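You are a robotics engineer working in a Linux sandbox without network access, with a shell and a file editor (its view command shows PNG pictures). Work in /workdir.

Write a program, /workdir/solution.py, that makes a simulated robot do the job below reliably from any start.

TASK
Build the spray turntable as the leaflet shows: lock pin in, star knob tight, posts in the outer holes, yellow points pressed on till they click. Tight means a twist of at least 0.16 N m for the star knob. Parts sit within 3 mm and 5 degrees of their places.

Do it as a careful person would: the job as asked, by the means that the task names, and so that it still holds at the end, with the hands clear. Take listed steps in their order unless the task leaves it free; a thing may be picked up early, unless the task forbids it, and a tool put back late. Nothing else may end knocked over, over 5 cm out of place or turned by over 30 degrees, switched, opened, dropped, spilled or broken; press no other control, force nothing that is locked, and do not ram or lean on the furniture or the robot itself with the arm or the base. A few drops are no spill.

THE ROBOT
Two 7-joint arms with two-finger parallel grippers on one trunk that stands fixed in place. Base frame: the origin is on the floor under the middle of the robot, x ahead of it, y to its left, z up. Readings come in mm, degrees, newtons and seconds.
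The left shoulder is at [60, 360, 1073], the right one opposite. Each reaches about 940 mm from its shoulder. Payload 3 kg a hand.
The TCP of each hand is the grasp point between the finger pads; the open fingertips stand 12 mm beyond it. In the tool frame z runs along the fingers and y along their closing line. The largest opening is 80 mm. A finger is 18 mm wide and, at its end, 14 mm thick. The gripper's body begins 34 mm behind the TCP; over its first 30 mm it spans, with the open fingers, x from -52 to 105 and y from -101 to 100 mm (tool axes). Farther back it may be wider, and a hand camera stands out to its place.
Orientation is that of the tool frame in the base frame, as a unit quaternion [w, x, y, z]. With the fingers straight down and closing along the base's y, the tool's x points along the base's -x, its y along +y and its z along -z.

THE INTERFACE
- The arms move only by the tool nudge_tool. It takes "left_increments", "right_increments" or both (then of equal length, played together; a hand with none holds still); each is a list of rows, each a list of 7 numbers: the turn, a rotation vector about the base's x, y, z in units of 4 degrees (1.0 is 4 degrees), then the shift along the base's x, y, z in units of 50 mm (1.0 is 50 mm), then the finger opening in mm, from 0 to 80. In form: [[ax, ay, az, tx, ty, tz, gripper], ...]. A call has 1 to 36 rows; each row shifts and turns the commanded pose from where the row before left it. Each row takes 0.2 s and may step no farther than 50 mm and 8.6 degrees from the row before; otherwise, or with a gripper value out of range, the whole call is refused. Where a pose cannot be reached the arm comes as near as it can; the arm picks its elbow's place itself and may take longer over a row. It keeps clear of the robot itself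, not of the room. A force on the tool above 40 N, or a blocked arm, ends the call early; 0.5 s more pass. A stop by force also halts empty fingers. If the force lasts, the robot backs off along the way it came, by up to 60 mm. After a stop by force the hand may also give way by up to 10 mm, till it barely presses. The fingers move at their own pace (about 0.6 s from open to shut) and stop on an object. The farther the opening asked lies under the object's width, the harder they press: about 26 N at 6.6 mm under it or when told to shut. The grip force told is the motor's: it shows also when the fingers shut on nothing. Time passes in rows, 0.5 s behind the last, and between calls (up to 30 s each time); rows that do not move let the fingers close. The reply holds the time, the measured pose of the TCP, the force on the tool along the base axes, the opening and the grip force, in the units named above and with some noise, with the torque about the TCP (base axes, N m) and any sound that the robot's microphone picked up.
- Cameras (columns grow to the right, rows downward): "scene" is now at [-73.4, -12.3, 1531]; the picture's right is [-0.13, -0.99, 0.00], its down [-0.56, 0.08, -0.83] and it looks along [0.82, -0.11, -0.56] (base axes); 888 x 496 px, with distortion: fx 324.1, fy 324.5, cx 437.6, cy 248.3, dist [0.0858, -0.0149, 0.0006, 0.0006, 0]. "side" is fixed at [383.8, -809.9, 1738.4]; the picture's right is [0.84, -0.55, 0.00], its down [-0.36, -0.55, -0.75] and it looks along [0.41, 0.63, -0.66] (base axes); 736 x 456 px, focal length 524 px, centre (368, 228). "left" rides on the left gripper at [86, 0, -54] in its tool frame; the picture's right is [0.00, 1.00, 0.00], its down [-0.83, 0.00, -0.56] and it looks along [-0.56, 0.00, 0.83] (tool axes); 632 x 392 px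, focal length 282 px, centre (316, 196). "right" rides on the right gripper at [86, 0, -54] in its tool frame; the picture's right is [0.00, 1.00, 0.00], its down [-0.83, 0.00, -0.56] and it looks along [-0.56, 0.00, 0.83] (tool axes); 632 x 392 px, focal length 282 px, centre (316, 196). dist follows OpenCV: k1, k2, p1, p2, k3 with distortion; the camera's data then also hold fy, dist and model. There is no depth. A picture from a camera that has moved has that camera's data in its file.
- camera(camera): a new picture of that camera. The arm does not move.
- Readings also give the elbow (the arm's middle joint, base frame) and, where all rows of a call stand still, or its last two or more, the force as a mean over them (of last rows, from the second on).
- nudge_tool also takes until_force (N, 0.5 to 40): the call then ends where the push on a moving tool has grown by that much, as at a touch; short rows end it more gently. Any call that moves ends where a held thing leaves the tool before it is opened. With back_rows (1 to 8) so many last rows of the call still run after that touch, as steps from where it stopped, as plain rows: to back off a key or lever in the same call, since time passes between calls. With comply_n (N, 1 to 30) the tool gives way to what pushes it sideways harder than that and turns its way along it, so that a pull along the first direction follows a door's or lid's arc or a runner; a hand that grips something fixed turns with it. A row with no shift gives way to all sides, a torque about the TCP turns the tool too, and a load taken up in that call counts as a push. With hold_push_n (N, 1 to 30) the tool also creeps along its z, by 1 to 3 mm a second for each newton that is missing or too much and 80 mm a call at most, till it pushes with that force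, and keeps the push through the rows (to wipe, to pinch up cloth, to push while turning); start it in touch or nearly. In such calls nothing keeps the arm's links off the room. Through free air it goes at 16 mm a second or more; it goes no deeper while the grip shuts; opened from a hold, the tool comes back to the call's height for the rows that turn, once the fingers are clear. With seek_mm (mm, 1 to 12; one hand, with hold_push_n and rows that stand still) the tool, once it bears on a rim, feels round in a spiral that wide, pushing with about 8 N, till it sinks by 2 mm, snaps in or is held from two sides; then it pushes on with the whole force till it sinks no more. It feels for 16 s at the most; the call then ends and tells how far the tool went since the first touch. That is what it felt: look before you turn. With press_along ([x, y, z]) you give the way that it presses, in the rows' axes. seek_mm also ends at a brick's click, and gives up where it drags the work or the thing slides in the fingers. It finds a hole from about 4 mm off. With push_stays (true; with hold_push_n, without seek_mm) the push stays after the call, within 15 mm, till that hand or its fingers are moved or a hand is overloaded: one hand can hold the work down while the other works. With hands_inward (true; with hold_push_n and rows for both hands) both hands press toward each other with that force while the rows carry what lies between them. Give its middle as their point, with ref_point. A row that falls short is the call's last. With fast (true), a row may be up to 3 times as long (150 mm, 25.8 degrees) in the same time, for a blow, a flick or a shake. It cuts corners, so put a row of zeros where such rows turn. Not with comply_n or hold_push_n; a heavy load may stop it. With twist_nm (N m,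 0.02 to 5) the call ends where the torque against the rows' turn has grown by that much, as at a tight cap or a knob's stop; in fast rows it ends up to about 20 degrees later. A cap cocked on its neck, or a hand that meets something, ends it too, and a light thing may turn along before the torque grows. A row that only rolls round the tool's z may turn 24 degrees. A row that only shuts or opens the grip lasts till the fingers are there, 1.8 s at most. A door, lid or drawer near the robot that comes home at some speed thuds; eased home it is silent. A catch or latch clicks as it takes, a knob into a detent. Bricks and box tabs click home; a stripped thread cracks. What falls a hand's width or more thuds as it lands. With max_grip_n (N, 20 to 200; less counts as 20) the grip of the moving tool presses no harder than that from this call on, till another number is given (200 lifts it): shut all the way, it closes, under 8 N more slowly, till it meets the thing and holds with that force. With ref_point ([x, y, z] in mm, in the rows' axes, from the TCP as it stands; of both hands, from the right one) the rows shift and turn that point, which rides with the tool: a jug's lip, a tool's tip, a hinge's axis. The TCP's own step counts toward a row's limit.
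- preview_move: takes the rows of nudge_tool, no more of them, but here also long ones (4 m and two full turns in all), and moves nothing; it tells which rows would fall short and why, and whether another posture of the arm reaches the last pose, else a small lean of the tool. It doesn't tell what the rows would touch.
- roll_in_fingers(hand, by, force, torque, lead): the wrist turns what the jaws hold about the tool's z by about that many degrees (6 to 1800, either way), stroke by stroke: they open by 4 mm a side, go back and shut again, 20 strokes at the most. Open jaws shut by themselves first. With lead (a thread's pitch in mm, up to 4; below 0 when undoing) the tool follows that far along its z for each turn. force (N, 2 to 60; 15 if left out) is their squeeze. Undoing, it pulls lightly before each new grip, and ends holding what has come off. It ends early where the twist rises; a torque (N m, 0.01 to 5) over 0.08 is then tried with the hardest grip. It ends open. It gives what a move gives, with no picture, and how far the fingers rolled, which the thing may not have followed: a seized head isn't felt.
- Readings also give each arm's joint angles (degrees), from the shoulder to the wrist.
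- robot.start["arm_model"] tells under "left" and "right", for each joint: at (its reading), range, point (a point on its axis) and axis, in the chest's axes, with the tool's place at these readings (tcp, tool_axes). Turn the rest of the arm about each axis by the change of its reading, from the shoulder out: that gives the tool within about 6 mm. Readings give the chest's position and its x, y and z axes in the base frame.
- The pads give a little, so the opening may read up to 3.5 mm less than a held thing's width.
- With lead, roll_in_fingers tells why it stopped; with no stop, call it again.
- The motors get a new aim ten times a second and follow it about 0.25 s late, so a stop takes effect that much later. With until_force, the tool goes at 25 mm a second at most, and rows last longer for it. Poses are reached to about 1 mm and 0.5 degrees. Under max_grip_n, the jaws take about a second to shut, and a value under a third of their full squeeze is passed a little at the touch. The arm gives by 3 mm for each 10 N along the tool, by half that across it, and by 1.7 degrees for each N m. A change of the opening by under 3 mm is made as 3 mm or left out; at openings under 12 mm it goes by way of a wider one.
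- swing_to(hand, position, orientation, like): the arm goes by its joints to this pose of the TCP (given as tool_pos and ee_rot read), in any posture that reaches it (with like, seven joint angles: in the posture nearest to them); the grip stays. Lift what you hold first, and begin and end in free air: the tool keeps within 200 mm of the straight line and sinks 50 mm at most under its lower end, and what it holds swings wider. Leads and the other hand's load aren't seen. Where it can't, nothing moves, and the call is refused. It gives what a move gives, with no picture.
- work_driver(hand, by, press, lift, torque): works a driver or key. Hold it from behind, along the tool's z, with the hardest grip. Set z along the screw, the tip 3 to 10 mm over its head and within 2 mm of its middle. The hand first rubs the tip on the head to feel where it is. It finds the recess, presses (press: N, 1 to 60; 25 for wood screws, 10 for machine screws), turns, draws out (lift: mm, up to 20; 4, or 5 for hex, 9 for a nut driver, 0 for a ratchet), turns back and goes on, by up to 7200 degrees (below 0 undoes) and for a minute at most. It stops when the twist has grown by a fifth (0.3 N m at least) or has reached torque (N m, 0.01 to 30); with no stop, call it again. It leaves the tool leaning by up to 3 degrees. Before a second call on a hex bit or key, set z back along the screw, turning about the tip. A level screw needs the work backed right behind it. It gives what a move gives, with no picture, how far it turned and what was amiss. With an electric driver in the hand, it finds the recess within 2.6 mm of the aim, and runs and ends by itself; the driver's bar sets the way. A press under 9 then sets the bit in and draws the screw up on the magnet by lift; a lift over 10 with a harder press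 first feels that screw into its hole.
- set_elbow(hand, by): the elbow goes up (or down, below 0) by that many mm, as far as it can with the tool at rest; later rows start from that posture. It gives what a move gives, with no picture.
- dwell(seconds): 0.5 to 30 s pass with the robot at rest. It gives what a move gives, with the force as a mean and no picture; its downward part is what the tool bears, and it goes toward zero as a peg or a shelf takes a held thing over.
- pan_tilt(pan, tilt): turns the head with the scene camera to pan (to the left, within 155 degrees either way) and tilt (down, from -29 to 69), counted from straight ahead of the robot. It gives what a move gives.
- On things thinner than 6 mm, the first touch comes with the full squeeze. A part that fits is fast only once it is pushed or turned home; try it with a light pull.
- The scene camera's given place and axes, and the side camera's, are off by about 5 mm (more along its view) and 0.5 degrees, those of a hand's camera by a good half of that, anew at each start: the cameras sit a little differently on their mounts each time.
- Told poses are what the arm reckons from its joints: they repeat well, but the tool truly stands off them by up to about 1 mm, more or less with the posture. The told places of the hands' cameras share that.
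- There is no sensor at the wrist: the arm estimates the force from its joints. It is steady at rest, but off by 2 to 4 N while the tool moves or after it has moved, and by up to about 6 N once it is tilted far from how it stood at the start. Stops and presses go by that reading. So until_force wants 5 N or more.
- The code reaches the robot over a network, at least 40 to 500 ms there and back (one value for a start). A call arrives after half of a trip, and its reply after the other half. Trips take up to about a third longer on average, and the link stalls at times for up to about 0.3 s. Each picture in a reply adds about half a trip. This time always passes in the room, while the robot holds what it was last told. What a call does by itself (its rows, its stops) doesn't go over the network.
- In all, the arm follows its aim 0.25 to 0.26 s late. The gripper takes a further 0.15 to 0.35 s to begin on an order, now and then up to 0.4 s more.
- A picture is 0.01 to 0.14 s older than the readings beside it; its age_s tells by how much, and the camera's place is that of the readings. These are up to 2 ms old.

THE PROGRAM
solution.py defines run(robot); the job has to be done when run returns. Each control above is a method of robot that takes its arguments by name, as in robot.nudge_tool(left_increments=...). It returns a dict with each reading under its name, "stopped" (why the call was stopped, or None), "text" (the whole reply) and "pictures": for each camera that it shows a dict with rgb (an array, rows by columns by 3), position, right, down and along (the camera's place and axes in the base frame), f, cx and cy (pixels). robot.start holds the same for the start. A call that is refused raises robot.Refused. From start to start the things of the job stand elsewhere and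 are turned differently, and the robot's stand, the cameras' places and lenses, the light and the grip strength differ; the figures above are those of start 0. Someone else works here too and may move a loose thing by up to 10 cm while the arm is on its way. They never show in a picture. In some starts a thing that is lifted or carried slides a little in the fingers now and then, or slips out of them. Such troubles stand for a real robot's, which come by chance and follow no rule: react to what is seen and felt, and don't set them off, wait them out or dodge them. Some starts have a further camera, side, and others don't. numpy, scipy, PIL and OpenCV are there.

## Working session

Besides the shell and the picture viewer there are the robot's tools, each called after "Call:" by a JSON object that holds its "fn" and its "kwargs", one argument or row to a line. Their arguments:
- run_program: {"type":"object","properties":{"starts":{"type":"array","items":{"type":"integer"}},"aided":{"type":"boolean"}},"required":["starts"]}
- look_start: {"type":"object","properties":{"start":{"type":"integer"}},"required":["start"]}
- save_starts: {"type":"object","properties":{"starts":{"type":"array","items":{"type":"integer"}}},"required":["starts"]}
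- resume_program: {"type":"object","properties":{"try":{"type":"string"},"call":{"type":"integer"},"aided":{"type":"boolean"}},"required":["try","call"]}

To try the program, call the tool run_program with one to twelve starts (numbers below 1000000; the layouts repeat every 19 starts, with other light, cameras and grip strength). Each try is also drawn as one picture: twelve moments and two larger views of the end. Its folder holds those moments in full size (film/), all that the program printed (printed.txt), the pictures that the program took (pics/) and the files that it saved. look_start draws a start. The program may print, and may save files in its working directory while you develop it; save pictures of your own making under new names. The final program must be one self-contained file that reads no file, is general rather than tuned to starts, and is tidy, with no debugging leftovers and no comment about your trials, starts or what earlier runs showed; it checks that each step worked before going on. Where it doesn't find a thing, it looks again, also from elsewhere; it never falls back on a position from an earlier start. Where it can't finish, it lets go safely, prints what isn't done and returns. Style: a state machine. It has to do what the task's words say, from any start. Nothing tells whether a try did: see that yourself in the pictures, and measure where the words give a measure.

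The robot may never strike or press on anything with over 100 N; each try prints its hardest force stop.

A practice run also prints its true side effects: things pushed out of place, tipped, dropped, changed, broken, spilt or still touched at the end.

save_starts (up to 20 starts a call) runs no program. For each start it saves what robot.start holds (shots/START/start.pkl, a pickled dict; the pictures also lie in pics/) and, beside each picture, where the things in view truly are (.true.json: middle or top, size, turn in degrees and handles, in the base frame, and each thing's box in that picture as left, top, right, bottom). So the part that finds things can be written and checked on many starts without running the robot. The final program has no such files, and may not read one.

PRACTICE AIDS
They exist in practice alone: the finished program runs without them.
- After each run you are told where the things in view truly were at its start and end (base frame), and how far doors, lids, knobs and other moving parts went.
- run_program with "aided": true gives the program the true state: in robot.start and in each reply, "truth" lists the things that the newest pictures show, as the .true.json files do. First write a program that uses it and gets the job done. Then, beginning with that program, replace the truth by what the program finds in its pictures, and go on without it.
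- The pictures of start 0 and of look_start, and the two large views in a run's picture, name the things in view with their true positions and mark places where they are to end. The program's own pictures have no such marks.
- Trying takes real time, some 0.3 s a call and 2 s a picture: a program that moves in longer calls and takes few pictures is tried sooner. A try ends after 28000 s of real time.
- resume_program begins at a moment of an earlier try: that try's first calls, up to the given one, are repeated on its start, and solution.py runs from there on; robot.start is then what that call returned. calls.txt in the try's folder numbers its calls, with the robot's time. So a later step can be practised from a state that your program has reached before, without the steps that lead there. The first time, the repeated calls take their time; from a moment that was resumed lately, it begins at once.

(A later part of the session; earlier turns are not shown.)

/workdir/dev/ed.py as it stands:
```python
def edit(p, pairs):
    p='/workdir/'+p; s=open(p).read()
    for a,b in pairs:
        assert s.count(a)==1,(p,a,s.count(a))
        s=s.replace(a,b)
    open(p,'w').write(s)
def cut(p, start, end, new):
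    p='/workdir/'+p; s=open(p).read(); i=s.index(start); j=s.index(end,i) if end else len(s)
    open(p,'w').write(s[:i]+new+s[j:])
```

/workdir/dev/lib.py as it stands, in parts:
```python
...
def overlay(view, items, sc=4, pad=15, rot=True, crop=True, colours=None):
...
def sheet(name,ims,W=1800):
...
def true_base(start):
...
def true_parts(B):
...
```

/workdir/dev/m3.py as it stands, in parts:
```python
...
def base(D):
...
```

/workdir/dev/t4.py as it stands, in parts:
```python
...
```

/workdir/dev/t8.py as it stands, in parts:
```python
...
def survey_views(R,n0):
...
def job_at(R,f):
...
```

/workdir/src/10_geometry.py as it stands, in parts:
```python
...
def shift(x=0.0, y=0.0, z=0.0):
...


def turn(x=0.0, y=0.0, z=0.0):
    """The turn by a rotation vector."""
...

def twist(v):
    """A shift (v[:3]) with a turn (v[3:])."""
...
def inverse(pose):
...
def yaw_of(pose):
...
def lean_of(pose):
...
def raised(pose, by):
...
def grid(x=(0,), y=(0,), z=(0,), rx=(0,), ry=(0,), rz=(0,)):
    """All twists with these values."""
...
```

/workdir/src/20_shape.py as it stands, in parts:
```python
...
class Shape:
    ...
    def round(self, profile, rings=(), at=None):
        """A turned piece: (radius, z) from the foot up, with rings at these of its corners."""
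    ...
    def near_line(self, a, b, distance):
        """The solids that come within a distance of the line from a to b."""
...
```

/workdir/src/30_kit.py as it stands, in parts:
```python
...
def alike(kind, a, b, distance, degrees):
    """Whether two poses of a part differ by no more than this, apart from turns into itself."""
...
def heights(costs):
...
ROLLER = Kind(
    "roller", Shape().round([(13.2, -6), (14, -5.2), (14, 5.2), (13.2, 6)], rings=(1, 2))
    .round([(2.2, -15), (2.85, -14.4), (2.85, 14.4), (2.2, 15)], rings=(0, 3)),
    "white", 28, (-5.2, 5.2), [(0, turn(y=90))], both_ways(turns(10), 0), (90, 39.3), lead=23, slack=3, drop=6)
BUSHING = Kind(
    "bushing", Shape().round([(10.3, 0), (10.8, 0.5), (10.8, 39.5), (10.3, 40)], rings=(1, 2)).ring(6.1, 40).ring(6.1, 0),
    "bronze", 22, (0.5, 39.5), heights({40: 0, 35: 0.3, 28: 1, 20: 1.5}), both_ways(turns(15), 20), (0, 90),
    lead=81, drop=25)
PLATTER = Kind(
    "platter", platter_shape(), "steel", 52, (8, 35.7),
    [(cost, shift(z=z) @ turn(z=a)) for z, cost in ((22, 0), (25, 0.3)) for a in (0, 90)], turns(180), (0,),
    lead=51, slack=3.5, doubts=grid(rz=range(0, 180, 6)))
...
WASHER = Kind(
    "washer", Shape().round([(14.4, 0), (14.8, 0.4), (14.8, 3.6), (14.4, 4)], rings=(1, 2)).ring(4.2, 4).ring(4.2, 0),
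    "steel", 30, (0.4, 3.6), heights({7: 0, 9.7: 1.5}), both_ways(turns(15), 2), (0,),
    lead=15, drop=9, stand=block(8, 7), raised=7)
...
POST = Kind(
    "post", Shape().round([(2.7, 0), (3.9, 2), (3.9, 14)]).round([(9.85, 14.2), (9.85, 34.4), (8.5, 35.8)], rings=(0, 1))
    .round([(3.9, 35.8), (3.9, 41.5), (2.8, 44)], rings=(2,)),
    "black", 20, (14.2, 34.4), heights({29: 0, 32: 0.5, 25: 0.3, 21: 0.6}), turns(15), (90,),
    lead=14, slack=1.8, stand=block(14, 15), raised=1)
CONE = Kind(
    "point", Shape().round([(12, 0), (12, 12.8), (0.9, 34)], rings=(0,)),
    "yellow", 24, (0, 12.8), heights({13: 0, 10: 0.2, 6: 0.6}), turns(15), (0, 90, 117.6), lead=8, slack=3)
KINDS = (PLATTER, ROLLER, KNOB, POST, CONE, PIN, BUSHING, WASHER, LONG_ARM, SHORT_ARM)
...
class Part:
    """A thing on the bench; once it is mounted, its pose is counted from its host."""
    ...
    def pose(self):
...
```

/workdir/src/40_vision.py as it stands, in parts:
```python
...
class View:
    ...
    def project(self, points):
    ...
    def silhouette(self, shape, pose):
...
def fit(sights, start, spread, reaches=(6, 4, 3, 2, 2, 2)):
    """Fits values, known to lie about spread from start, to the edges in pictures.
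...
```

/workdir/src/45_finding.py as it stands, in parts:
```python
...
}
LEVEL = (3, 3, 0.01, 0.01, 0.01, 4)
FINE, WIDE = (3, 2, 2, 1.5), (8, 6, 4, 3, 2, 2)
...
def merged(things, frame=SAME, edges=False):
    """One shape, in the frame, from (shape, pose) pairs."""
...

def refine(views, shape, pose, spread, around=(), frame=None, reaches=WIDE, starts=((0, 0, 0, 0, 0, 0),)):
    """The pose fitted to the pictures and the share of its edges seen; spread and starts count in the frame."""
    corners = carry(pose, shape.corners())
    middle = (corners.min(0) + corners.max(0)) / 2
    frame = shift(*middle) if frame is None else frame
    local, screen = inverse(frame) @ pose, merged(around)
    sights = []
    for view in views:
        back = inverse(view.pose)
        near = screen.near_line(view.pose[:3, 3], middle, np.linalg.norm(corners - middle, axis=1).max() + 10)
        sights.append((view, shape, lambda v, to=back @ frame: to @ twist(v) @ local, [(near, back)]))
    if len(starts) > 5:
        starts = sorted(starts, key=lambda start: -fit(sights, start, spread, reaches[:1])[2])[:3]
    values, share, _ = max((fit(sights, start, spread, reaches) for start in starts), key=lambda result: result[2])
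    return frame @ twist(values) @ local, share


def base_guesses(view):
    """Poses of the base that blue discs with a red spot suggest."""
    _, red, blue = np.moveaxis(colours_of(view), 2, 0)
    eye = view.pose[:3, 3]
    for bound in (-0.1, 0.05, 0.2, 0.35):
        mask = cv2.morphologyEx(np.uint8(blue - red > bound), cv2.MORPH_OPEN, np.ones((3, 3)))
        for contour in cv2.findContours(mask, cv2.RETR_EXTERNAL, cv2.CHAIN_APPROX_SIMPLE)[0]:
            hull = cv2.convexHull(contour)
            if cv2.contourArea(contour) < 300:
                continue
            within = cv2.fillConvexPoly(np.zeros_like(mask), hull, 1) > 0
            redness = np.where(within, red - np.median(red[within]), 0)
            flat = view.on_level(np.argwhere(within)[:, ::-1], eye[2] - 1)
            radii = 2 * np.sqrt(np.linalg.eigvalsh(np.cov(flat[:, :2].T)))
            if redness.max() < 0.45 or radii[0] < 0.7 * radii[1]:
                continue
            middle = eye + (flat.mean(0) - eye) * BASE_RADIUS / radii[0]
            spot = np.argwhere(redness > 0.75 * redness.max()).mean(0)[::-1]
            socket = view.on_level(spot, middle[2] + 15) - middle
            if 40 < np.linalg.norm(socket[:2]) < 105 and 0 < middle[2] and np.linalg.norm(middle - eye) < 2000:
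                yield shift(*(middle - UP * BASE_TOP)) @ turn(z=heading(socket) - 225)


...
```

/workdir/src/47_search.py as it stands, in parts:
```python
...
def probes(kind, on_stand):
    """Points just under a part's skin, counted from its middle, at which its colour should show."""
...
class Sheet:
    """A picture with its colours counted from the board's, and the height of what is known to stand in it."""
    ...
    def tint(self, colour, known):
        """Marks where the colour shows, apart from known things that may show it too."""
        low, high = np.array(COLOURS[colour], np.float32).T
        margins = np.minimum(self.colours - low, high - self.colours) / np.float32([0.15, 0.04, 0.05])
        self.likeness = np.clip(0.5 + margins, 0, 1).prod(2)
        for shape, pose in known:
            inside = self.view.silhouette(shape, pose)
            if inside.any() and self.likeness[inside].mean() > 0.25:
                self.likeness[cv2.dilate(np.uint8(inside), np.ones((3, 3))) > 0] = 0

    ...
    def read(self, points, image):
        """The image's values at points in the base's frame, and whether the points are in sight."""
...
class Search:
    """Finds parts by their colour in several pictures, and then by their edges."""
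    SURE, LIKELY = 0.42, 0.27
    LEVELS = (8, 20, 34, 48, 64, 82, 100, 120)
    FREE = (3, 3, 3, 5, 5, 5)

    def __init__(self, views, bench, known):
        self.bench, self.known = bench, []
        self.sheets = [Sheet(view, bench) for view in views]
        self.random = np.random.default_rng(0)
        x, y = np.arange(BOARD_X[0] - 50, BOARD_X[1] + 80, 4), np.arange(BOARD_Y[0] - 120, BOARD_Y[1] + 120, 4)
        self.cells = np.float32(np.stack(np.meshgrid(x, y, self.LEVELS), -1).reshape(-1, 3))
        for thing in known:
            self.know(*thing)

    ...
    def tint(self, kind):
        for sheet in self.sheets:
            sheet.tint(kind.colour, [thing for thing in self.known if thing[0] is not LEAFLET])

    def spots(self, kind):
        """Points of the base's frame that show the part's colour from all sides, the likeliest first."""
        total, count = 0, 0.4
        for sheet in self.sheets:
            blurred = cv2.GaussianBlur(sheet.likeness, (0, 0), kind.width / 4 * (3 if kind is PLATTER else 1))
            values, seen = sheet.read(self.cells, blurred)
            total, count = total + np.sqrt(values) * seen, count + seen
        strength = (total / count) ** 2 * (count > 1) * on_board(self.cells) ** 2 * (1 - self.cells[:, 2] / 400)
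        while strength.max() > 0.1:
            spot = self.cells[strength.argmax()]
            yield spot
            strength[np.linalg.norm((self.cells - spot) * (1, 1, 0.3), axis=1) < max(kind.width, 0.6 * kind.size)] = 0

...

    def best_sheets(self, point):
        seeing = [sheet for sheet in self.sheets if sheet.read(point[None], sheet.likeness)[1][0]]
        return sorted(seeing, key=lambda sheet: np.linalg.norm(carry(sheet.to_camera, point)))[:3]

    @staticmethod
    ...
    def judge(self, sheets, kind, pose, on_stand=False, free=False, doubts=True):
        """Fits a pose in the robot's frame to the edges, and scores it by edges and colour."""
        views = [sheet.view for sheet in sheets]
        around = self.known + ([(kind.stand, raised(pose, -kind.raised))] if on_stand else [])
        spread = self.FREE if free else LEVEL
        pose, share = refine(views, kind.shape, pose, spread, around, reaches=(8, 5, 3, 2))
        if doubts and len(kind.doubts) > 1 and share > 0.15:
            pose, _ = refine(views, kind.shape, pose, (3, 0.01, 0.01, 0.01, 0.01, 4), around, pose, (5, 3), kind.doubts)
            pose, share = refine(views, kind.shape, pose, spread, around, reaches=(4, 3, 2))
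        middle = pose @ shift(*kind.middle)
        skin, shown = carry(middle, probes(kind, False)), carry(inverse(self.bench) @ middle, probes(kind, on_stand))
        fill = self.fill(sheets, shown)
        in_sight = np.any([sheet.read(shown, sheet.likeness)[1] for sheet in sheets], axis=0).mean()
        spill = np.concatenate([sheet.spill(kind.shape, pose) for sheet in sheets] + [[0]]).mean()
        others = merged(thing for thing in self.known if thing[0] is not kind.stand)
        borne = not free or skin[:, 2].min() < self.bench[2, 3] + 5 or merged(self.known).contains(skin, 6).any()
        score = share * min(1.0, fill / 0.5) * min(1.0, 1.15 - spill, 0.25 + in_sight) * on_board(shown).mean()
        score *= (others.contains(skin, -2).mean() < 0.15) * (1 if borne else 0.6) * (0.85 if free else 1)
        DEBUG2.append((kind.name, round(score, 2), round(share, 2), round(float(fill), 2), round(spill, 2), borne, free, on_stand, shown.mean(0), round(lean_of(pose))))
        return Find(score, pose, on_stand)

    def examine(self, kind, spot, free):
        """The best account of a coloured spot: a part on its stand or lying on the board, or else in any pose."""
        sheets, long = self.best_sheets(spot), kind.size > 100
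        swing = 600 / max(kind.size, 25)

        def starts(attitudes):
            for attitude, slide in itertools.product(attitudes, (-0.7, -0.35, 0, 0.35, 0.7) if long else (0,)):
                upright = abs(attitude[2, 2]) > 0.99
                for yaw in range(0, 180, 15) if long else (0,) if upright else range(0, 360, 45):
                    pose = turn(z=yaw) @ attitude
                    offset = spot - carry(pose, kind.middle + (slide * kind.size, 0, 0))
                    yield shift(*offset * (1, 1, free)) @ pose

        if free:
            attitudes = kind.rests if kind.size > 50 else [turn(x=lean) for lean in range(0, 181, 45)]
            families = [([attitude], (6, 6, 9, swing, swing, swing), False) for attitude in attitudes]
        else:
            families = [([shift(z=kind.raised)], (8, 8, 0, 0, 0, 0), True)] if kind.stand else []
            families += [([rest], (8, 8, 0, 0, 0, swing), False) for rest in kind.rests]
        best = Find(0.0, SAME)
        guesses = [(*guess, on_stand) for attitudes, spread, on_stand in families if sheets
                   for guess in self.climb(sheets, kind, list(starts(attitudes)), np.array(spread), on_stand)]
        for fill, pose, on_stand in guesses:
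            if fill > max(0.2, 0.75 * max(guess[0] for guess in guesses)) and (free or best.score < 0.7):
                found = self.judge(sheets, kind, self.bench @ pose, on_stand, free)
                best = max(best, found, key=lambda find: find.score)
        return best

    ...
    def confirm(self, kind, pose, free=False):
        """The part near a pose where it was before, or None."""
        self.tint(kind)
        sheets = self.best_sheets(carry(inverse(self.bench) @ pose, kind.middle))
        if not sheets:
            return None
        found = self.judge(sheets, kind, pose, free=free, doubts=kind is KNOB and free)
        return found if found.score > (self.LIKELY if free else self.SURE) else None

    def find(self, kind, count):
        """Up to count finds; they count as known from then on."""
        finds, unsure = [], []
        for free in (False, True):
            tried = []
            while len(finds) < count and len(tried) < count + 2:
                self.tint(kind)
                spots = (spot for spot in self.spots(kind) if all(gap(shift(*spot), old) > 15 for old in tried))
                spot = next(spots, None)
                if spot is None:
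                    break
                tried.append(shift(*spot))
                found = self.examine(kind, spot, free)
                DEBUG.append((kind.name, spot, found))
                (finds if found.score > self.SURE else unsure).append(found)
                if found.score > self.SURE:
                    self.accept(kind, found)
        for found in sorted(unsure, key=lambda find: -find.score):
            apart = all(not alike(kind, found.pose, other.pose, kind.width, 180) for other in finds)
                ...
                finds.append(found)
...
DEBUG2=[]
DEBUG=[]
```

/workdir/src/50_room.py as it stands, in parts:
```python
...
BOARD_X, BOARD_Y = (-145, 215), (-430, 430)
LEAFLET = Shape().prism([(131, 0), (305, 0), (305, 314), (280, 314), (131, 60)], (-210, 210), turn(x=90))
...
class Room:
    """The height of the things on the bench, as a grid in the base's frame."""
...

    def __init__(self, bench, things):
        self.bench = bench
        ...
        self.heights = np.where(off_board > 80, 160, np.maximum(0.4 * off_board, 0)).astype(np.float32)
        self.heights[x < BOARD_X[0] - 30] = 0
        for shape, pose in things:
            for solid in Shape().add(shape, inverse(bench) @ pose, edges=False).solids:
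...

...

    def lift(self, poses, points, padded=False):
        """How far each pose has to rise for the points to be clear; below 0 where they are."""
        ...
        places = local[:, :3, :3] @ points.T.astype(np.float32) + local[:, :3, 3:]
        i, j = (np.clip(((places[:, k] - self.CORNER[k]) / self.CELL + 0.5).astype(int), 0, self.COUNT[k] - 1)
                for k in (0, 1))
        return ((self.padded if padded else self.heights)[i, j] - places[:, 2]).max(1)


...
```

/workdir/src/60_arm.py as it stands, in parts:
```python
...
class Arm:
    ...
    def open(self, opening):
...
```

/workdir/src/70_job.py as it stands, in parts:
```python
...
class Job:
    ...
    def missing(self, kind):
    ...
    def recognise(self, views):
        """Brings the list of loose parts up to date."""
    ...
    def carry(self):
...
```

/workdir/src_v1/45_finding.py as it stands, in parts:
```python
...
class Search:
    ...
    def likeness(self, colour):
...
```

```bash
cd /workdir && cat >> dev/t8.py <<'EOF'
def report(j,TP,old=()):
    bad=[]
    for p in j.parts:
        if p is j.base or p.host is not None: continue
        if not any(k is p.kind and alike(k,p.pose,q,4.5,12) for k,q in TP): bad.append('%s%s %s lean %.0f'%('' if p in old else 'NEW ',p.kind.name,carry(inverse(j.base.pose),p.middle).round(),lean_of(p.pose)))
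    return 'missing %s wrong %s'%([k.name for k in KINDS if j.missing(k)],bad)
if __name__=='__main__' and 'NORUN' not in globals():
    R='runs/'+sys.argv[1]+'/'; st=int(sys.argv[1].split('start')[1]); TB=true_base(st); TP=true_parts(TB)+[(PLATTER,TB@shift(z=48))]
    first=min(glob.glob(R+'s*.pkl'),key=lambda f:int(os.path.basename(f)[1:-4]))
    verbose=os.environ.get('V')
    for a in sys.argv[2:]:
        fresh=a.endswith('f'); n0=int(a.rstrip('f')); vs,n1=survey_views(R,n0)
        if n0==0: j=job_at(R,first); j.parts=[j.base]; j.stands=[]; j.step=None
        else:
            j=job_at(R,R+'u%03d.pkl'%n0); j.parts=[p for p in j.parts if p is j.base or p.host]
            if fresh: j.stands=[]
            else:
                j.parts+=[Part(k,p) for k,p in true_parts(TB) if k not in (ROLLER,BUSHING,PLATTER)]
                j.stands=[(p.kind.stand,raised(p.pose,-p.kind.raised)) for p in j.parts if p.kind.stand]
        old=list(j.parts); DEBUG.clear(); DEBUG2.clear(); t0=time.time(); j.recognise([v for v,d in vs])
        print(a,len(vs),'views %.0fs'%(time.time()-t0),report(j,TP,old),'dropped',[p.kind.name for p in old if p not in j.parts])
        print('    ',' '.join('%s %.2f'%(n[:5],f.score) for n,_,f in DEBUG))
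        if verbose:
            for e in DEBUG2:
                if e[0] in verbose.split(','): print('       ',*e)
EOF
V=point,post python3 dev/t8.py 013_start0 0 226
```

```text
0 6 views 11s missing [] wrong ['NEW point [  89. -210.    9.] lean 118'] dropped []
     platt 0.55 rolle 0.62 rolle 0.61 rolle 0.60 rolle 0.65 star  0.60 post 0.49 post 0.49 post 0.54 post 0.57 point 0.62 point 0.55 point 0.59 point 0.44 lock  0.00 lock  0.55 bushi 0.63 washe 0.57 long  0.54 short 0.53
        post 0.49 0.49 0.77 0.0 True False True [ -84.52 -273.86   27.45] 0
        post 0.49 0.49 0.76 0.0 True False True [ -28.28 -274.25   27.45] 0
        post 0.54 0.54 0.73 0.0 True False True [  28.29 -274.6    27.45] 0
        post 0.57 0.57 0.73 0.0 True False True [  84.55 -274.81   27.45] 0
        point 0.62 0.62 0.93 0.0 True False False [ -84.94 -211.06   10.36] 0
        point 0.29 0.29 0.86 0.0 True False False [ -84.31 -211.21   11.65] 90
        point 0.24 0.24 0.84 0.01 True False False [ -85.71 -214.21   11.65] 90
        point 0.3 0.3 0.87 0.0 True False False [ -84.73 -210.27   11.46] 118
        point 0.3 0.3 0.86 0.0 True False False [ -83.64 -211.3    11.46] 118
        point 0.55 0.55 0.93 0.0 True False False [ -28.75 -211.32   10.36] 0
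        point 0.34 0.34 0.86 0.0 True False False [ -28.03 -211.39   11.65] 90
        point 0.31 0.31 0.84 0.01 True False False [ -30.92 -214.82   11.65] 90
        point 0.32 0.32 0.85 0.0 True False False [ -29.48 -209.87   11.46] 118
        point 0.28 0.28 0.84 0.0 True False False [ -28.77 -214.05   11.46] 118
        point 0.59 0.59 0.94 0.0 True False False [  27.63 -211.27   10.36] 0
        point 0.42 0.42 0.88 0.0 True False False [  28.25 -211.84   11.65] 90
        point 0.44 0.44 0.88 0.0 True False False [  28.1  -212.75   11.65] 90
        point 0.36 0.36 0.9 0.0 True False False [  27.85 -212.63   11.46] 118
        point 0.25 0.25 0.88 0.0 True False False [  27.89 -213.58   11.46] 118
        point 0.44 0.44 0.93 0.0 True False False [  83.95 -212.34   10.36] 0
        point 0.38 0.38 0.86 0.0 True False False [  79.27 -214.74   11.65] 90
        point 0.4 0.4 0.87 0.0 True False False [  84.72 -212.12   11.65] 90
        point 0.44 0.44 0.89 0.0 True False False [  83.96 -212.86   11.46] 118
        point 0.36 0.36 0.84 0.01 True False False [  82.27 -210.05   11.46] 118
226 10 views 11s missing ['platter', 'washer'] wrong ['NEW post [ -24. -288.   10.] lean 90'] dropped ['washer', 'post', 'post', 'post']
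     platt 0.03 platt 0.06 platt 0.00 platt 0.00 platt 0.07 platt 0.00 post 0.70 post 0.46 post 0.00 post 0.49 washe 0.12 washe 0.14 washe 0.00 washe 0.12 washe 0.13 washe 0.07
        post 0.29 0.57 0.26 0.0 True False False [ -85.87 -275.36   24.  ] 0
        post 0.1 0.49 0.1 0.0 True False False [ -29.15 -274.35   24.01] 0
        post 0.39 0.52 0.37 0.0 True False False [  27.25 -274.83   24.01] 0
        post 0.56 0.56 0.55 0.0 True False False [  83.65 -275.27   24.01] 0
        point 0.61 0.61 0.95 0.0 True False False [ -86.   -212.32   10.17] 0
        point 0.59 0.59 0.93 0.0 True False False [ -28.94 -211.55   10.17] 0
        point 0.59 0.59 0.93 0.0 True False False [  27.43 -212.16   10.17] 0
        point 0.59 0.59 0.92 0.0 True False False [  83.78 -212.57   10.18] 0
        post 0.7 0.7 0.61 0.0 True False True [  28.28 -276.51   27.45] 0
        post 0.46 0.46 0.5 0.0 True False True [ -85.09 -275.48   27.45] 0
        post 0.28 0.28 0.67 0.02 True False False [ -85.09 -286.97   10.  ] 90
        post 0.31 0.31 0.64 0.03 True False False [ -86.84 -286.97   10.  ] 90
        post 0.0 0.25 0.74 0.19 True False False [ 53.81 -40.35  10.  ] 90
        post 0.0 0.16 0.75 0.11 True False False [ 47.22 -25.7   10.  ] 90
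        post 0.49 0.49 0.59 0.0 True False False [ -23.98 -289.17   10.  ] 90
        post 0.28 0.33 0.57 0.09 True False False [ -31.27 -277.33   10.  ] 90
```

```bash
cd /workdir && python3 - <<'EOF'
NORUN=1
exec(open('/workdir/dev/t8.py').read())
R='runs/013_start0/'; TB=true_base(0); TP=true_parts(TB)
vs,_=survey_views(R,0); ims=[]
for v,d in vs[3:]:
    its=[]
    for k,p in TP:
        if k is CONE and p[0,3]>750:
            q,s=refine([v],k.shape,p,LEVEL); its.append((k.shape,q)); print(round(s,2),(q-p)[:3,3])
    ims.append(overlay(v,its,sc=6,pad=8))
for v,d in vs[3:]:
    its=[]
    for k,p in TP:
        if k is POST and p[0,3]>750:
            q,s=refine([v],k.shape,p,LEVEL,[(k.stand,raised(p,-1))]); its.append((k.shape,q)); print(round(s,2),(q-p)[:3,3])
    ims.append(overlay(v,its,sc=6,pad=8))
sheet('a',ims,1500)
EOF
```

```text
0.87 [2.14 1.78 0.  ]
0.86 [3.17 1.79 0.  ]
0.89 [2.75 0.79 0.  ]
0.79 [3.79 0.94 0.  ]
0.88 [ 1.57 -0.45  0.  ]
0.89 [ 2.11 -0.87  0.  ]
0.72 [ 1.73  1.1  -0.  ]
0.65 [ 1.93  0.7  -0.  ]
0.62 [ 2.34  0.11 -0.  ]
0.67 [ 2.47 -0.15 -0.  ]
0.71 [ 1.68 -1.32 -0.  ]
0.68 [ 1.73 -1.19 -0.  ]
```

```bash
cd /workdir && cat src/10_geometry.py | sed -n 1,104p | grep -n "^def \|^import\|^from" ; python3 - <<'EOF'
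exec(open('dev/ed.py').read())
cut('src/45_finding.py','def refine(','def base_guesses','''def refine(views, shape, pose, spread, around=(), frame=None, reaches=WIDE, starts=((0, 0, 0, 0, 0, 0),)):
    """The pose fitted to the pictures and the share of its edges seen; spread and starts count in the frame.

    Of several pictures, each may have been taken a little askew.
    """
    corners = carry(pose, shape.corners())
    middle = (corners.min(0) + corners.max(0)) / 2
    frame = shift(*middle) if frame is None else frame
    local, screen = inverse(frame) @ pose, merged(around)
    askew = np.zeros(2 * len(views) if len(views) > 1 else 0)
    sights = []
    for i, view in enumerate(views):
        def place(v, to=inverse(view.pose) @ frame, own=slice(6 + 2 * i, 8 + 2 * i)):
            return turn(*v[own]) @ to @ twist(v[:6]) @ local

        near = screen.near_line(view.pose[:3, 3], middle, np.linalg.norm(corners - middle, axis=1).max() + 10)
        sights.append((view, shape, place, [(near, inverse(view.pose))]))
    starts, spread = [np.r_[start, askew] for start in starts], np.r_[spread, askew + 0.12]
    if len(starts) > 5:
        starts = sorted(starts, key=lambda start: -fit(sights, start, spread, reaches[:1])[2])[:3]
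    values, share, _ = max((fit(sights, start, spread, reaches) for start in starts), key=lambda result: result[2])
    return frame @ twist(values[:6]) @ local, share


''')
EOF
sed -n 18,50p src/10_geometry.py; sed -n 1,40p src/20_shape.py
```

```text
1:import functools
2:import itertools
3:import math
4:from dataclasses import dataclass, field
6:import cv2
7:import numpy as np
8:from scipy.spatial.transform import Rotation
17:def unit(v):
22:def wrap(angle, period=360.0):
26:def heading(v):
30:def toward(angle):
34:def shift(x=0.0, y=0.0, z=0.0):
40:def turn(x=0.0, y=0.0, z=0.0):
47:def twist(v):
54:def inverse(pose):
61:def carry(pose, points):
65:def rotation_between(a, b):
70:def yaw_of(pose):
74:def lean_of(pose):
78:def gap(a, b):
83:def raised(pose, by):
87:def nudged(pose, x, y, z, yaw):
94:def grid(x=(0,), y=(0,), z=(0,), rx=(0,), ry=(0,), rz=(0,)):
99:def blend(a, b, t):
    v = np.asarray(v, float)
    return v / (np.linalg.norm(v, axis=-1, keepdims=True) + 1e-12)


def wrap(angle, period=360.0):
    return (angle + period / 2) % period - period / 2


def heading(v):
    return math.degrees(math.atan2(v[1], v[0]))


def toward(angle):
    return np.array([math.cos(math.radians(angle)), math.sin(math.radians(angle)), 0.0])


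def shift(x=0.0, y=0.0, z=0.0):
    pose = np.eye(4)
    pose[:3, 3] = x, y, z
    return pose


def turn(x=0.0, y=0.0, z=0.0):
    """The turn by a rotation vector."""
    pose = np.eye(4)
    pose[:3, :3] = cv2.Rodrigues(np.radians([float(x), float(y), float(z)]))[0]
    return pose


def twist(v):
    """A shift (v[:3]) with a turn (v[3:])."""
    pose = turn(*v[3:6])
    pose[:3, 3] = v[:3]
# ----------------------------------------------------------------------------
# Shapes: edges to find in pictures, and convex solids that hide them
# ----------------------------------------------------------------------------

def spans(normals, offsets, feet, axis):
    """Where lines through the feet along an axis enter and leave a convex solid (NaN if they miss it)."""
    speed = np.where(np.abs(normals[:, axis]) < 1e-6, 1e-9, normals[:, axis])
    t = (offsets - feet @ normals.T) / speed
    enter, leave = np.where(speed < 0, t, -np.inf).max(1), np.where(speed > 0, t, np.inf).min(1)
    return np.where(enter <= leave, [enter, leave], np.nan)


class Shape:
    SPACING = 1.0

    def __init__(self):
        self.points = np.zeros((0, 3))
        self.tangents = np.zeros((0, 3))
        self.flanks = []
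        self.solids = []

    def _edge(self, points, tangents, at):
        at = np.eye(4) if at is None else at
        self.points = np.vstack([self.points, carry(at, points)])
        self.tangents = np.vstack([self.tangents, tangents @ at[:3, :3].T])
        return self

    def line(self, a, b, at=None):
        a, b = np.array(a, float), np.array(b, float)
        n = np.linalg.norm(b - a) / self.SPACING
        n = max(2, round(min(n, 6 + 3 * math.sqrt(n))))
        along = (np.arange(n)[:, None] + 0.7) / (n + 0.4)
        return self._edge(a + along * (b - a), np.tile(unit(b - a), (n, 1)), at)

    def loop(self, corners, at=None):
        for a, b in zip(corners, list(corners[1:]) + [corners[0]]):
            self.line(a, b, at)
        return self

    def ring(self, radius, z, at=None):
```

```bash
cd /workdir && python3 - <<'EOF'
exec(open('dev/ed.py').read())
edit('src/45_finding.py',[('''    return frame @ twist(values[:6]) @ local, share
''','''    return frame @ twist(values[:6]) @ local, share * math.exp(-(np.abs(values[6:]).max(initial=0) / 0.6) ** 4)
''')])
edit('src/47_search.py',[('''        """Marks where the colour shows, apart from known things that may show it too."""''','''        """Marks where the colour shows, apart from known things that show it too."""'''),
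('''        for sheet in self.sheets:
            sheet.tint(kind.colour, [thing for thing in self.known if thing[0] is not LEAFLET])
''','''        alikes = [other.shape for other in KINDS if other.colour in LOOK_ALIKE[kind.colour]]
        alikes += [other.stand for other in KINDS if "beech" in LOOK_ALIKE[kind.colour]]
        for sheet in self.sheets:
            sheet.tint(kind.colour, [thing for thing in self.known if thing[0] in alikes])
''')])
edit('src/45_finding.py',[('''LEVEL = (3,''','''LOOK_ALIKE = {colour: group for group in (("white", "steel", "black"), ("bronze", "red", "yellow", "beech", "walnut"))
              for colour in group}
LEVEL = (3,''')])
EOF
V=point python3 dev/t8.py 013_start0 0; python3 dev/t8.py 013_start0 212 226 270 314 358 226f 270f 314f 358f
```

```text
0 6 views 10s missing [] wrong [] dropped []
     platt 0.52 rolle 0.65 rolle 0.64 rolle 0.64 rolle 0.68 star  0.61 post 0.71 post 0.68 post 0.68 post 0.66 point 0.86 point 0.84 point 0.90 point 0.83 lock  0.00 lock  0.77 bushi 0.64 washe 0.62 long  0.70 short 0.69
        point 0.86 0.86 0.94 0.0 True False False [ -85.17 -211.53   10.36] 0
        point 0.84 0.84 0.93 0.0 True False False [ -28.93 -211.56   10.36] 0
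        point 0.9 0.9 0.94 0.0 True False False [  27.51 -211.54   10.36] 0
        point 0.83 0.83 0.92 0.0 True False False [  84.15 -212.17   10.36] 0
212 3 views 1s missing [] wrong [] dropped ['lock pin']
     lock  0.00 lock  0.74
226 10 views 2s missing [] wrong [] dropped []
     
270 10 views 5s missing ['platter'] wrong [] dropped []
     platt 0.00 platt 0.00 platt 0.00 platt 0.00 platt 0.00 platt 0.03
314 10 views 2s missing [] wrong [] dropped []
     
358 10 views 2s missing [] wrong [] dropped []
     
226f 10 views 13s missing [] wrong [] dropped []
     star  0.61 post 0.69 post 0.00 post 0.00 post 0.00 post 0.68 post 0.00 post 0.00 post 0.00 post 0.00 post 0.00 post 0.61 post 0.58 point 0.84 point 0.87 point 0.90 point 0.85 lock  0.73 washe 0.00 washe 0.00 washe 0.63 long  0.72 short 0.15 short 0.72
270f 10 views 14s missing ['platter', 'washer'] wrong [] dropped []
     platt 0.00 platt 0.00 platt 0.00 platt 0.00 platt 0.00 platt 0.03 star  0.56 post 0.68 post 0.67 post 0.67 post 0.64 point 0.75 point 0.90 point 0.81 point 0.77 lock  0.75 washe 0.00 washe 0.00 washe 0.00 washe 0.01 washe 0.03 washe 0.06 long  0.75 short 0.63
314f 10 views 17s missing ['washer'] wrong ['NEW long arm [  48. -404.    9.] lean 180'] dropped []
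     star  0.60 post 0.68 post 0.65 post 0.68 post 0.69 point 0.85 point 0.85 point 0.87 point 0.85 lock  0.74 washe 0.12 washe 0.00 washe 0.13 washe 0.02 washe 0.01 washe 0.23 long  0.36 long  0.00 long  0.06 long  0.18 long  0.00 long  0.15 short 0.73
358f 10 views 15s missing [] wrong [] dropped []
     star  0.63 post 0.73 post 0.67 post 0.00 post 0.00 post 0.64 post 0.64 point 0.85 point 0.87 point 0.89 point 0.81 lock  0.00 lock  0.77 washe 0.00 washe 0.60 long  0.69 short 0.18 short 0.67
```

```bash
cd /workdir && V=platter python3 dev/t8.py 013_start0 212 270 | cut -c1-150; V=washer,"long arm" python3 dev/t8.py 013_start0 270f 314f | cut -c1-150; python3 - <<'EOF'
NORUN=1
exec(open('/workdir/dev/t8.py').read())
R='runs/013_start0/'; TB=true_base(0); TP=true_parts(TB); ims=[]
W=[p for k,p in TP if k is WASHER][0]
for n in (0,270,314):
  vs,_=survey_views(R,n)
  for v,d in vs[:3]:
    S=Sheet(v,TB); S.tint('steel',[]); c=v.project(W[:3,3]).astype(int)
    sl=np.s_[max(c[1]-25,0):c[1]+25,max(c[0]-25,0):c[0]+25]
    a=v.rgb[sl][::-1,::-1,::-1].astype(np.uint8); b=np.dstack([np.uint8(S.likeness[sl][::-1,::-1]*255)]*3)
    ims.append(cv2.resize(np.vstack([a,b]),None,fx=4,fy=4,interpolation=cv2.INTER_NEAREST))
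    m=v.silhouette(WASHER.shape,W); print(n,np.median(S.colours[m],axis=0))
sheet('a',ims,1800)
EOF
```

```text
212 3 views 1s missing [] wrong [] dropped ['lock pin']
     lock  0.00 lock  0.74
        platter 0.53 0.62 0.71 0.01 True True False [ 6.92  2.35 57.78] 0
270 10 views 6s missing ['platter'] wrong [] dropped []
     platt 0.00 platt 0.00 platt 0.00 platt 0.00 platt 0.00 platt 0.03
        platter 0.0 0.14 0.93 0.51 True False False [25.2  19.68  7.82] 0
        platter 0.0 0.13 0.93 0.43 True False False [ 8.19 -7.03  7.82] 0
        platter 0.0 0.12 0.93 0.67 True False False [51.38  7.44  7.82] 0
        platter 0.0 0.21 0.91 0.65 True True False [46.14 13.11 11.05] 11
        platter 0.0 0.07 0.9 0.51 True True False [ 20.21 -10.83  12.66] 5
        platter 0.03 0.08 0.85 0.69 True True False [72.73 13.48 24.96] 16
270f 10 views 16s missing ['platter', 'washer'] wrong [] dropped []
     platt 0.00 platt 0.00 platt 0.00 platt 0.00 platt 0.00 platt 0.03 star  0.56 post 0.68 post 0.67 post 0.67 post 0.64 point 0.75 point 0.90 point 
        washer 0.0 0.0 0.95 0.95 True False True [-29.32  45.25   8.96] 0
        washer 0.0 0.0 0.95 0.92 True False False [-29.65  40.62   1.96] 0
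        washer 0.0 0.0 0.95 0.84 True False True [-17.97   3.     8.96] 0
        washer 0.0 0.0 0.95 0.92 True False False [-14.13 -10.15   1.96] 0
        washer 0.0 0.0 0.95 0.84 True False True [24.28 33.08  8.96] 0
        washer 0.0 0.0 0.95 0.82 True False False [27.71 27.01  1.96] 0
        washer 0.01 0.05 0.95 0.91 True True False [-26.55  47.74  15.96] 17
        washer 0.0 0.0 0.95 0.98 True True False [-25.54  48.3    4.65] 33
        washer 0.0 0.0 0.95 0.96 True True False [-23.21  47.07   9.21] 20
        washer 0.01 0.07 0.95 0.94 True True False [-30.43  48.61  30.42] 81
        washer 0.0 0.04 0.95 1.0 True True False [-23.96  38.37  15.59] 118
        washer 0.0 0.05 0.95 0.99 True True False [-21.66  43.85  13.4 ] 118
        washer 0.0 0.0 0.95 0.98 True True False [-23.86  47.35   6.97] 154
        washer 0.0 0.05 0.95 0.97 True True False [-32.15  42.62  12.98] 159
        washer 0.0 0.0 0.95 0.85 True True False [-17.     2.79   6.49] 6
        washer 0.0 0.12 0.95 0.91 True True False [-19.19  -2.34  14.32] 68
        washer 0.0 0.08 0.95 0.96 True True False [-21.38  -2.52  12.98] 37
        washer 0.02 0.1 0.95 0.92 True True False [-27.77   0.9   24.18] 93
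        washer 0.0 0.06 0.95 0.95 True True False [-17.03  -6.29  10.86] 143
        washer 0.03 0.13 0.95 0.88 True True False [-22.77  -1.46  21.57] 135
        washer 0.0 0.05 0.95 0.98 True True False [-19.   -13.1   10.54] 143
        washer 0.0 0.17 0.94 0.96 True True False [ -4.59 -18.17  14.84] 124
        washer 0.0 0.21 0.95 0.95 True True False [14.93 18.81 14.79] 50
        washer 0.0 0.21 0.95 0.86 True True False [21.2   9.99 18.87] 56
        washer 0.0 0.2 0.95 0.92 True True False [24.51 25.7  14.31] 50
        washer 0.03 0.15 0.95 0.91 True True False [17.26 24.35 22.8 ] 124
        washer 0.0 0.35 0.95 0.88 True True False [20.72 10.16  8.14] 42
        washer 0.06 0.22 0.95 0.85 True True False [10.13 12.55 30.17] 143
        washer 0.0 0.18 0.95 0.93 True True False [16.26 18.8  15.29] 135
        washer 0.0 0.12 0.94 0.87 True True False [24.4   8.14 16.74] 129
        long arm 0.75 0.75 0.76 0.03 True False False [  52.73 -394.24    9.92] 0
314f 10 views 21s missing ['washer'] wrong ['NEW long arm [  48. -404.    9.] lean 180'] dropped []
     star  0.60 post 0.68 post 0.65 post 0.68 post 0.69 point 0.85 point 0.85 point 0.87 point 0.85 lock  0.74 washe 0.12 washe 0.00 washe 0.13 washe 
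        washer 0.07 0.1 0.52 0.36 True False True [ -18.42 -425.63    8.96] 0
        washer 0.12 0.13 0.51 0.26 True False False [  26.71 -413.94    1.96] 0
        washer 0.1 0.11 0.5 0.26 True False True [  22.79 -407.1     8.96] 0
        washer 0.13 0.15 0.49 0.26 True False False [  25.63 -414.06    1.96] 0
        washer 0.02 0.12 0.95 0.84 False True False [ -33.7  -406.63  108.98] 49
        washer 0.02 0.11 0.91 0.85 False True False [ -38.3  -406.87  113.34] 32
        washer 0.02 0.11 0.95 0.84 False True False [ -34.24 -410.73  106.01] 123
        washer 0.02 0.14 0.94 0.86 False True False [ -38.8  -407.02  105.47] 130
        washer 0.02 0.12 0.94 0.85 False True False [ -35.48 -411.58  105.89] 123
        washer 0.02 0.13 0.95 0.86 False True False [ -37.54 -410.18  108.28] 142
        washer 0.02 0.1 0.95 0.84 False True False [ -34.52 -407.41  106.4 ] 131
        washer 0.02 0.13 0.93 0.85 False True False [ -37.36 -404.64  111.81] 132
        washer 0.01 0.08 0.93 0.95 False True False [ -73.03 -408.02  116.17] 76
        washer 0.01 0.07 0.93 1.0 False True False [ -77.09 -405.38  121.45] 49
        washer 0.01 0.1 0.93 0.91 False True False [ -58.29 -411.7   107.99] 72
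        washer 0.01 0.07 0.93 0.99 False True False [ -76.23 -414.67  118.97] 161
        washer 0.01 0.08 0.93 0.97 False True False [ -71.41 -412.04  115.09] 113
        washer 0.01 0.09 0.93 1.0 False True False [ -69.73 -401.48  118.97] 140
        washer 0.01 0.07 0.93 1.0 False True False [ -71.98 -408.59  121.33] 123
        washer 0.01 0.08 0.93 0.96 False True False [ -69.66 -411.41  104.89] 135
        washer 0.22 0.33 0.84 0.35 True True False [  24.69 -408.41   16.13] 58
        washer 0.11 0.28 0.82 0.36 False True False [  19.27 -402.79   21.87] 58
        washer 0.1 0.28 0.46 0.35 False True False [  23.57 -410.85   17.72] 45
        washer 0.11 0.28 0.85 0.36 False True False [  22.65 -406.17   19.29] 58
        washer 0.23 0.34 0.59 0.36 True True False [  25.69 -411.42   14.53] 129
        washer 0.1 0.24 0.49 0.36 False True False [  21.35 -405.6    24.19] 132
        washer 0.13 0.32 0.84 0.35 False True False [  23.65 -407.3    17.9 ] 122
        washer 0.23 0.33 0.87 0.34 True True False [  25.98 -409.12   13.71] 122
        long arm 0.32 0.32 0.71 0.1 True False False [  53.17 -399.45    9.92] 0
        long arm 0.31 0.31 0.69 0.11 True False False [  53.26 -400.78    9.91] 0
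        long arm 0.36 0.36 0.72 0.11 True False False [  53.82 -397.1    12.64] 90
        long arm 0.26 0.28 0.71 0.22 True False False [  45.51 -398.34   12.72] 90
        long arm 0.36 0.38 0.71 0.2 True False False [  52.71 -404.88    8.09] 180
        long arm 0.36 0.38 0.66 0.2 True False False [  44.02 -403.49    8.09] 180
        long arm 0.06 0.12 0.72 0.44 True False False [ 278.39 -407.76    9.91] 0
        long arm 0.06 0.12 0.6 0.42 True False False [ 260.49 -394.43    9.91] 0
        long arm 0.06 0.11 0.69 0.43 True False False [ 265.43 -407.65   12.66] 90
        long arm 0.06 0.11 0.66 0.41 True False False [ 258.91 -395.05   12.66] 90
        long arm 0.06 0.1 0.53 0.36 True False False [ 242.27 -375.74    8.09] 180
        long arm 0.06 0.11 0.52 0.34 True False False [ 244.39 -369.5     8.09] 180
        long arm 0.1 0.23 0.61 0.3 False True False [  89.97 -346.51   93.  ] 14
        long arm 0.18 0.25 0.64 0.29 True True False [  49.43 -379.76   50.1 ] 14
        long arm 0.09 0.22 0.52 0.27 False True False [ 122.76 -360.77   87.74] 74
        long arm 0.09 0.22 0.57 0.33 False True False [  40.42 -352.23  103.37] 75
        long arm 0.06 0.12 0.61 0.25 False True False [  42.59 -368.25   62.14] 171
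        long arm 0.11 0.23 0.57 0.25 False True False [  51.13 -358.14   83.9 ] 170
        long arm 0.08 0.24 0.4 0.24 False True False [ 148.14 -316.92  116.07] 11
        long arm 0.07 0.19 0.42 0.22 False True False [ 112.15 -276.04  138.99] 18
        long arm 0.1 0.24 0.33 0.33 True True False [ 194.81 -391.17   63.63] 78
        long arm 0.15 0.23 0.48 0.18 True True False [ 197.85 -255.39  119.58] 91
        long arm 0.06 0.17 0.44 0.32 False True False [ 138.9  -282.39  108.85] 153
        long arm 0.05 0.14 0.7 0.36 False True False [ 205.81 -363.94   81.58] 166
0 [-0.07 -0.08  0.17]
0 [ 0.21 -0.08  0.17]
0 [-0.19 -0.07  0.16]
270 [-0.03 -0.08  0.16]
270 [-0.16 -0.07  0.16]
270 [-0.33 -0.06  0.14]
314 [-0.2 -0.1  0.2]
314 [-0.15 -0.08  0.17]
314 [ 0.37 -0.09  0.17]
```

```bash
cd /workdir && python3 - <<'EOF'
exec(open('dev/ed.py').read())
edit('src/47_search.py',[
('SURE, LIKELY = 0.42, 0.27','SURE, LIKELY = 0.5, 0.33'),
('''        self.cells = np.float32(np.stack(np.meshgrid(x, y, self.LEVELS), -1).reshape(-1, 3))
''','''        cells = np.float32(np.stack(np.meshgrid(x, y, self.LEVELS), -1).reshape(-1, 3))
        self.cells = cells[Room(bench, known, fenced=False).under(cells) < cells[:, 2] + 4]
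'''),
('''            blurred = cv2.GaussianBlur(sheet.likeness, (0, 0), kind.width / 4 * (3 if kind is PLATTER else 1))
            values, seen = sheet.read(self.cells, blurred)
''','''            size = round(kind.width * (2 if kind is PLATTER else 0.7))
            near, far = (cv2.blur(sheet.likeness, (side, side)) for side in (size, 4 * size))
            values, seen = sheet.read(self.cells, np.maximum(near - 0.8 * far, 0))
'''),
('''        while strength.max() > 0.1:''','''        while strength.max() > 0.07:'''),
('''    def best_sheets(self, point):
        seeing = [sheet for sheet in self.sheets if sheet.read(point[None], sheet.likeness)[1][0]]
        return sorted(seeing, key=lambda sheet: np.linalg.norm(carry(sheet.to_camera, point)))[:3]
''','''    def best_sheets(self, points):
        seeing = [sheet for sheet in self.sheets if sheet.read(points, sheet.likeness)[1].mean() > 0.4]
        return sorted(seeing, key=lambda sheet: np.linalg.norm(carry(sheet.to_camera, points.mean(0))))[:3]
'''),
('self.best_sheets(spot), kind.size','self.best_sheets(spot[None]), kind.size'),
('''self.best_sheets(carry(inverse(self.bench) @ pose, kind.middle))''','''self.best_sheets(carry(inverse(self.bench) @ pose, probes(kind, False) + kind.middle))'''),
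('''            tried = []
            while len(finds) < count and len(tried) < count + 2:''','''            tried, most = [], 3 - len(finds)
            while len(finds) < count and len(tried) < most + len(finds):'''),
('(free or best.score < 0.7)','(free or best.score < 0.75)'),
])
edit('src/50_room.py',[
('def __init__(self, bench, things):','def __init__(self, bench, things, fenced=True):'),
('''        self.heights[x < BOARD_X[0] - 30] = 0
''','''        self.heights[(x < BOARD_X[0] - 30) | (not fenced)] = 0
'''),
('''        i, j = (np.clip(((places[:, k] - self.CORNER[k]) / self.CELL + 0.5).astype(int), 0, self.COUNT[k] - 1)
                for k in (0, 1))
        return ((self.padded if padded else self.heights)[i, j] - places[:, 2]).max(1)
''','''        return (self.under(places.swapaxes(1, 2), padded) - places[:, 2]).max(1)
'''),
('''    def lift(self, poses''','''    def under(self, points, padded=False):
        """The heights at points of the base's frame."""
        i, j = (np.clip(((points[..., k] - self.CORNER[k]) / self.CELL + 0.5).astype(int), 0, self.COUNT[k] - 1)
                for k in (0, 1))
        return (self.padded if padded else self.heights)[i, j]

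    def lift(self, poses'''),
])
EOF
python3 dev/t8.py 013_start0 0 212 270 226f 270f 314f 358f; for r in 012_start1 012_start2 012_start11; do python3 dev/t4.py $r | grep -v "^    "| tr '\n' ' ' | tr -s ' '; echo; done
```

```text
0 6 views 14s missing [] wrong [] dropped []
     platt 0.52 rolle 0.64 rolle 0.64 rolle 0.65 rolle 0.68 star  0.61 post 0.68 post 0.68 post 0.66 post 0.71 point 0.83 point 0.90 point 0.83 point 0.85 lock  0.77 bushi 0.65 washe 0.62 long  0.70 short 0.00 short 0.69
212 3 views 0s missing [] wrong [] dropped []
     
270 10 views 3s missing [] wrong [] dropped ['lock pin']
     lock  0.72
226f 10 views 13s missing [] wrong [] dropped []
     star  0.61 post 0.64 post 0.64 post 0.68 post 0.69 point 0.85 point 0.87 point 0.85 point 0.90 lock  0.73 washe 0.63 long  0.73 short 0.00 short 0.72
270f 10 views 16s missing [] wrong ['NEW short arm [  14. -335.    9.] lean 180'] dropped []
     star  0.57 post 0.66 post 0.68 post 0.64 post 0.67 point 0.75 point 0.81 point 0.77 point 0.90 lock  0.75 washe 0.07 washe 0.58 long  0.75 short 0.00 short 0.09 short 0.49 short 0.11 short 0.06 short 0.17
314f 10 views 21s missing [] wrong ['NEW long arm [  50. -396.   12.] lean 90'] dropped []
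     star  0.60 post 0.65 post 0.68 post 0.68 post 0.69 point 0.85 point 0.87 point 0.85 point 0.85 lock  0.74 washe 0.63 long  0.02 long  0.36 long  0.08 long  0.02 long  0.33 long  0.14 short 0.00 short 0.73
358f 10 views 14s missing [] wrong [] dropped []
     star  0.63 post 0.73 post 0.64 post 0.67 post 0.64 point 0.86 point 0.88 point 0.81 point 0.86 lock  0.77 washe 0.00 washe 0.61 long  0.00 long  0.70 short 0.00 short 0.69
runs/012_start1/ 4 0.1 platter 0.6s OK 0.70 roller 2.5s OK 0.44 0.53 0.52 0.00 0.59 0.00 0.48 0.00 0.30 star knob 0.2s OK 0.76 post 0.6s OK 0.77 0.75 0.70 0.79 point 0.7s OK 0.85 0.87 0.90 0.89 lock pin 0.2s OK 0.75 bushing 0.2s OK 0.83 washer 0.2s OK 0.74 long arm 0.7s OK 0.85 short arm 1.4s OK 0.00 0.76 
runs/012_start2/ 4 0.1 platter 0.7s OK 0.56 roller 1.2s OK 0.56 0.59 0.54 0.00 0.64 star knob 0.5s OK 0.73 post 0.7s OK 0.73 0.74 0.74 0.76 point 0.7s OK 0.88 0.86 0.92 0.90 lock pin 0.2s OK 0.79 bushing 0.2s OK 0.80 washer 0.2s OK 0.72 long arm 0.8s OK 0.81 short arm 0.6s OK 0.80 
runs/012_start11/ 4 0.1 platter 2.5s OK 0.35 0.34 0.19 0.55 roller 2.4s OK 0.50 0.54 0.49 0.57 0.00 0.46 0.35 0.00 star knob 0.5s OK 0.71 post 0.7s OK 0.75 0.73 0.75 0.86 point 0.7s OK 0.88 0.88 0.86 0.86 lock pin 0.2s OK 0.73 bushing 0.2s OK 0.65 washer 0.1s OK 0.68 long arm 1.7s BAD 0.55 short arm 1.3s OK 0.68 
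```

```bash
cd /workdir && python3 - <<'EOF'
exec(open('dev/ed.py').read())
edit('src/47_search.py',[
('SURE, LIKELY = 0.5, 0.33','SURE, LIKELY = 0.45, 0.3'),
('''        if doubts and len(kind.doubts) > 1 and share > 0.15:
''','''        if doubts and 0.15 < share < 0.6:
            pose, share = refine(views, kind.shape, pose, spread, around, None, (5, 3, 2), grid((-5, 0, 5), (-5, 0, 5)))
        if doubts and len(kind.doubts) > 1 and share > 0.15:
'''),
('''(1 if borne else 0.6) * (0.85 if free else 1)
''','''(1 if borne else 0.6)
        score *= 1 if not free and alike(kind, turn(z=yaw_of(pose)) @ kind.rests[0], pose, 9999, 20) or on_stand else 0.85
'''),
('(free or best.score < 0.75)','(free or best.score < 0.62)'),
])
EOF
sed -n 66,77p src/10_geometry.py
```

```text
    """The rotation vector, in the outer frame, that turns pose a into pose b."""
    return np.degrees(Rotation.from_matrix(b[:3, :3] @ a[:3, :3].T).as_rotvec())


def yaw_of(pose):
    return heading(pose[:3, 0])


def lean_of(pose):
    return math.degrees(math.acos(np.clip(pose[2, 2], -1, 1)))
```

```bash
cd /workdir && python3 - <<'EOF'
exec(open('dev/ed.py').read())
edit('src/47_search.py',[
('''        score *= 1 if not free and alike(kind, turn(z=yaw_of(pose)) @ kind.rests[0], pose, 9999, 20) or on_stand else 0.85
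''',''),
('''        guesses = [(*guess, on_stand) for attitudes, spread, on_stand in families if sheets
''','''        guesses = [(*guess, on_stand, i > 0 or free) for i, (attitudes, spread, on_stand) in enumerate(families) if sheets
'''),
('''        for fill, pose, on_stand in guesses:''','''        for fill, pose, on_stand, fallen in guesses:'''),
('''                best = max(best, found,''','''                found.score *= 0.85 if fallen else 1
                best = max(best, found,'''),
])
EOF
python3 dev/t8.py 013_start0 270f 314f; for r in 012_start1 012_start11; do python3 dev/t4.py $r | grep -v "^    "| tr '\n' ' ' | tr -s ' '; echo; done
```

```text
270f 10 views 18s missing [] wrong ['NEW short arm [  14. -335.    9.] lean 180'] dropped []
     star  0.57 post 0.66 post 0.68 post 0.64 post 0.67 point 0.75 point 0.81 point 0.77 point 0.90 lock  0.75 washe 0.06 washe 0.59 long  0.75 short 0.17 short 0.08 short 0.42 short 0.13 short 0.06 short 0.17
314f 10 views 12s missing [] wrong [] dropped []
     star  0.60 post 0.65 post 0.68 post 0.68 post 0.69 point 0.85 point 0.87 point 0.85 point 0.85 lock  0.74 washe 0.63 long  0.02 long  0.55 short 0.00 short 0.73
runs/012_start1/ 4 0.1 platter 0.5s OK 0.70 roller 2.1s OK 0.46 0.53 0.52 0.00 0.59 star knob 0.2s OK 0.76 post 0.5s OK 0.77 0.75 0.70 0.79 point 0.6s OK 0.84 0.87 0.90 0.91 lock pin 0.2s OK 0.75 bushing 0.1s OK 0.83 washer 0.1s OK 0.74 long arm 0.7s OK 0.85 short arm 1.3s OK 0.00 0.76 
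runs/012_start11/ 4 0.1 platter 2.6s OK 0.35 0.35 0.19 0.55 roller 1.5s OK 0.50 0.55 0.50 0.57 star knob 0.2s OK 0.72 post 0.5s OK 0.75 0.73 0.75 0.86 point 0.6s OK 0.88 0.88 0.85 0.89 lock pin 0.2s OK 0.73 bushing 0.1s OK 0.64 washer 0.1s OK 0.68 long arm 1.5s BAD 0.47 short arm 0.6s OK 0.68 
```

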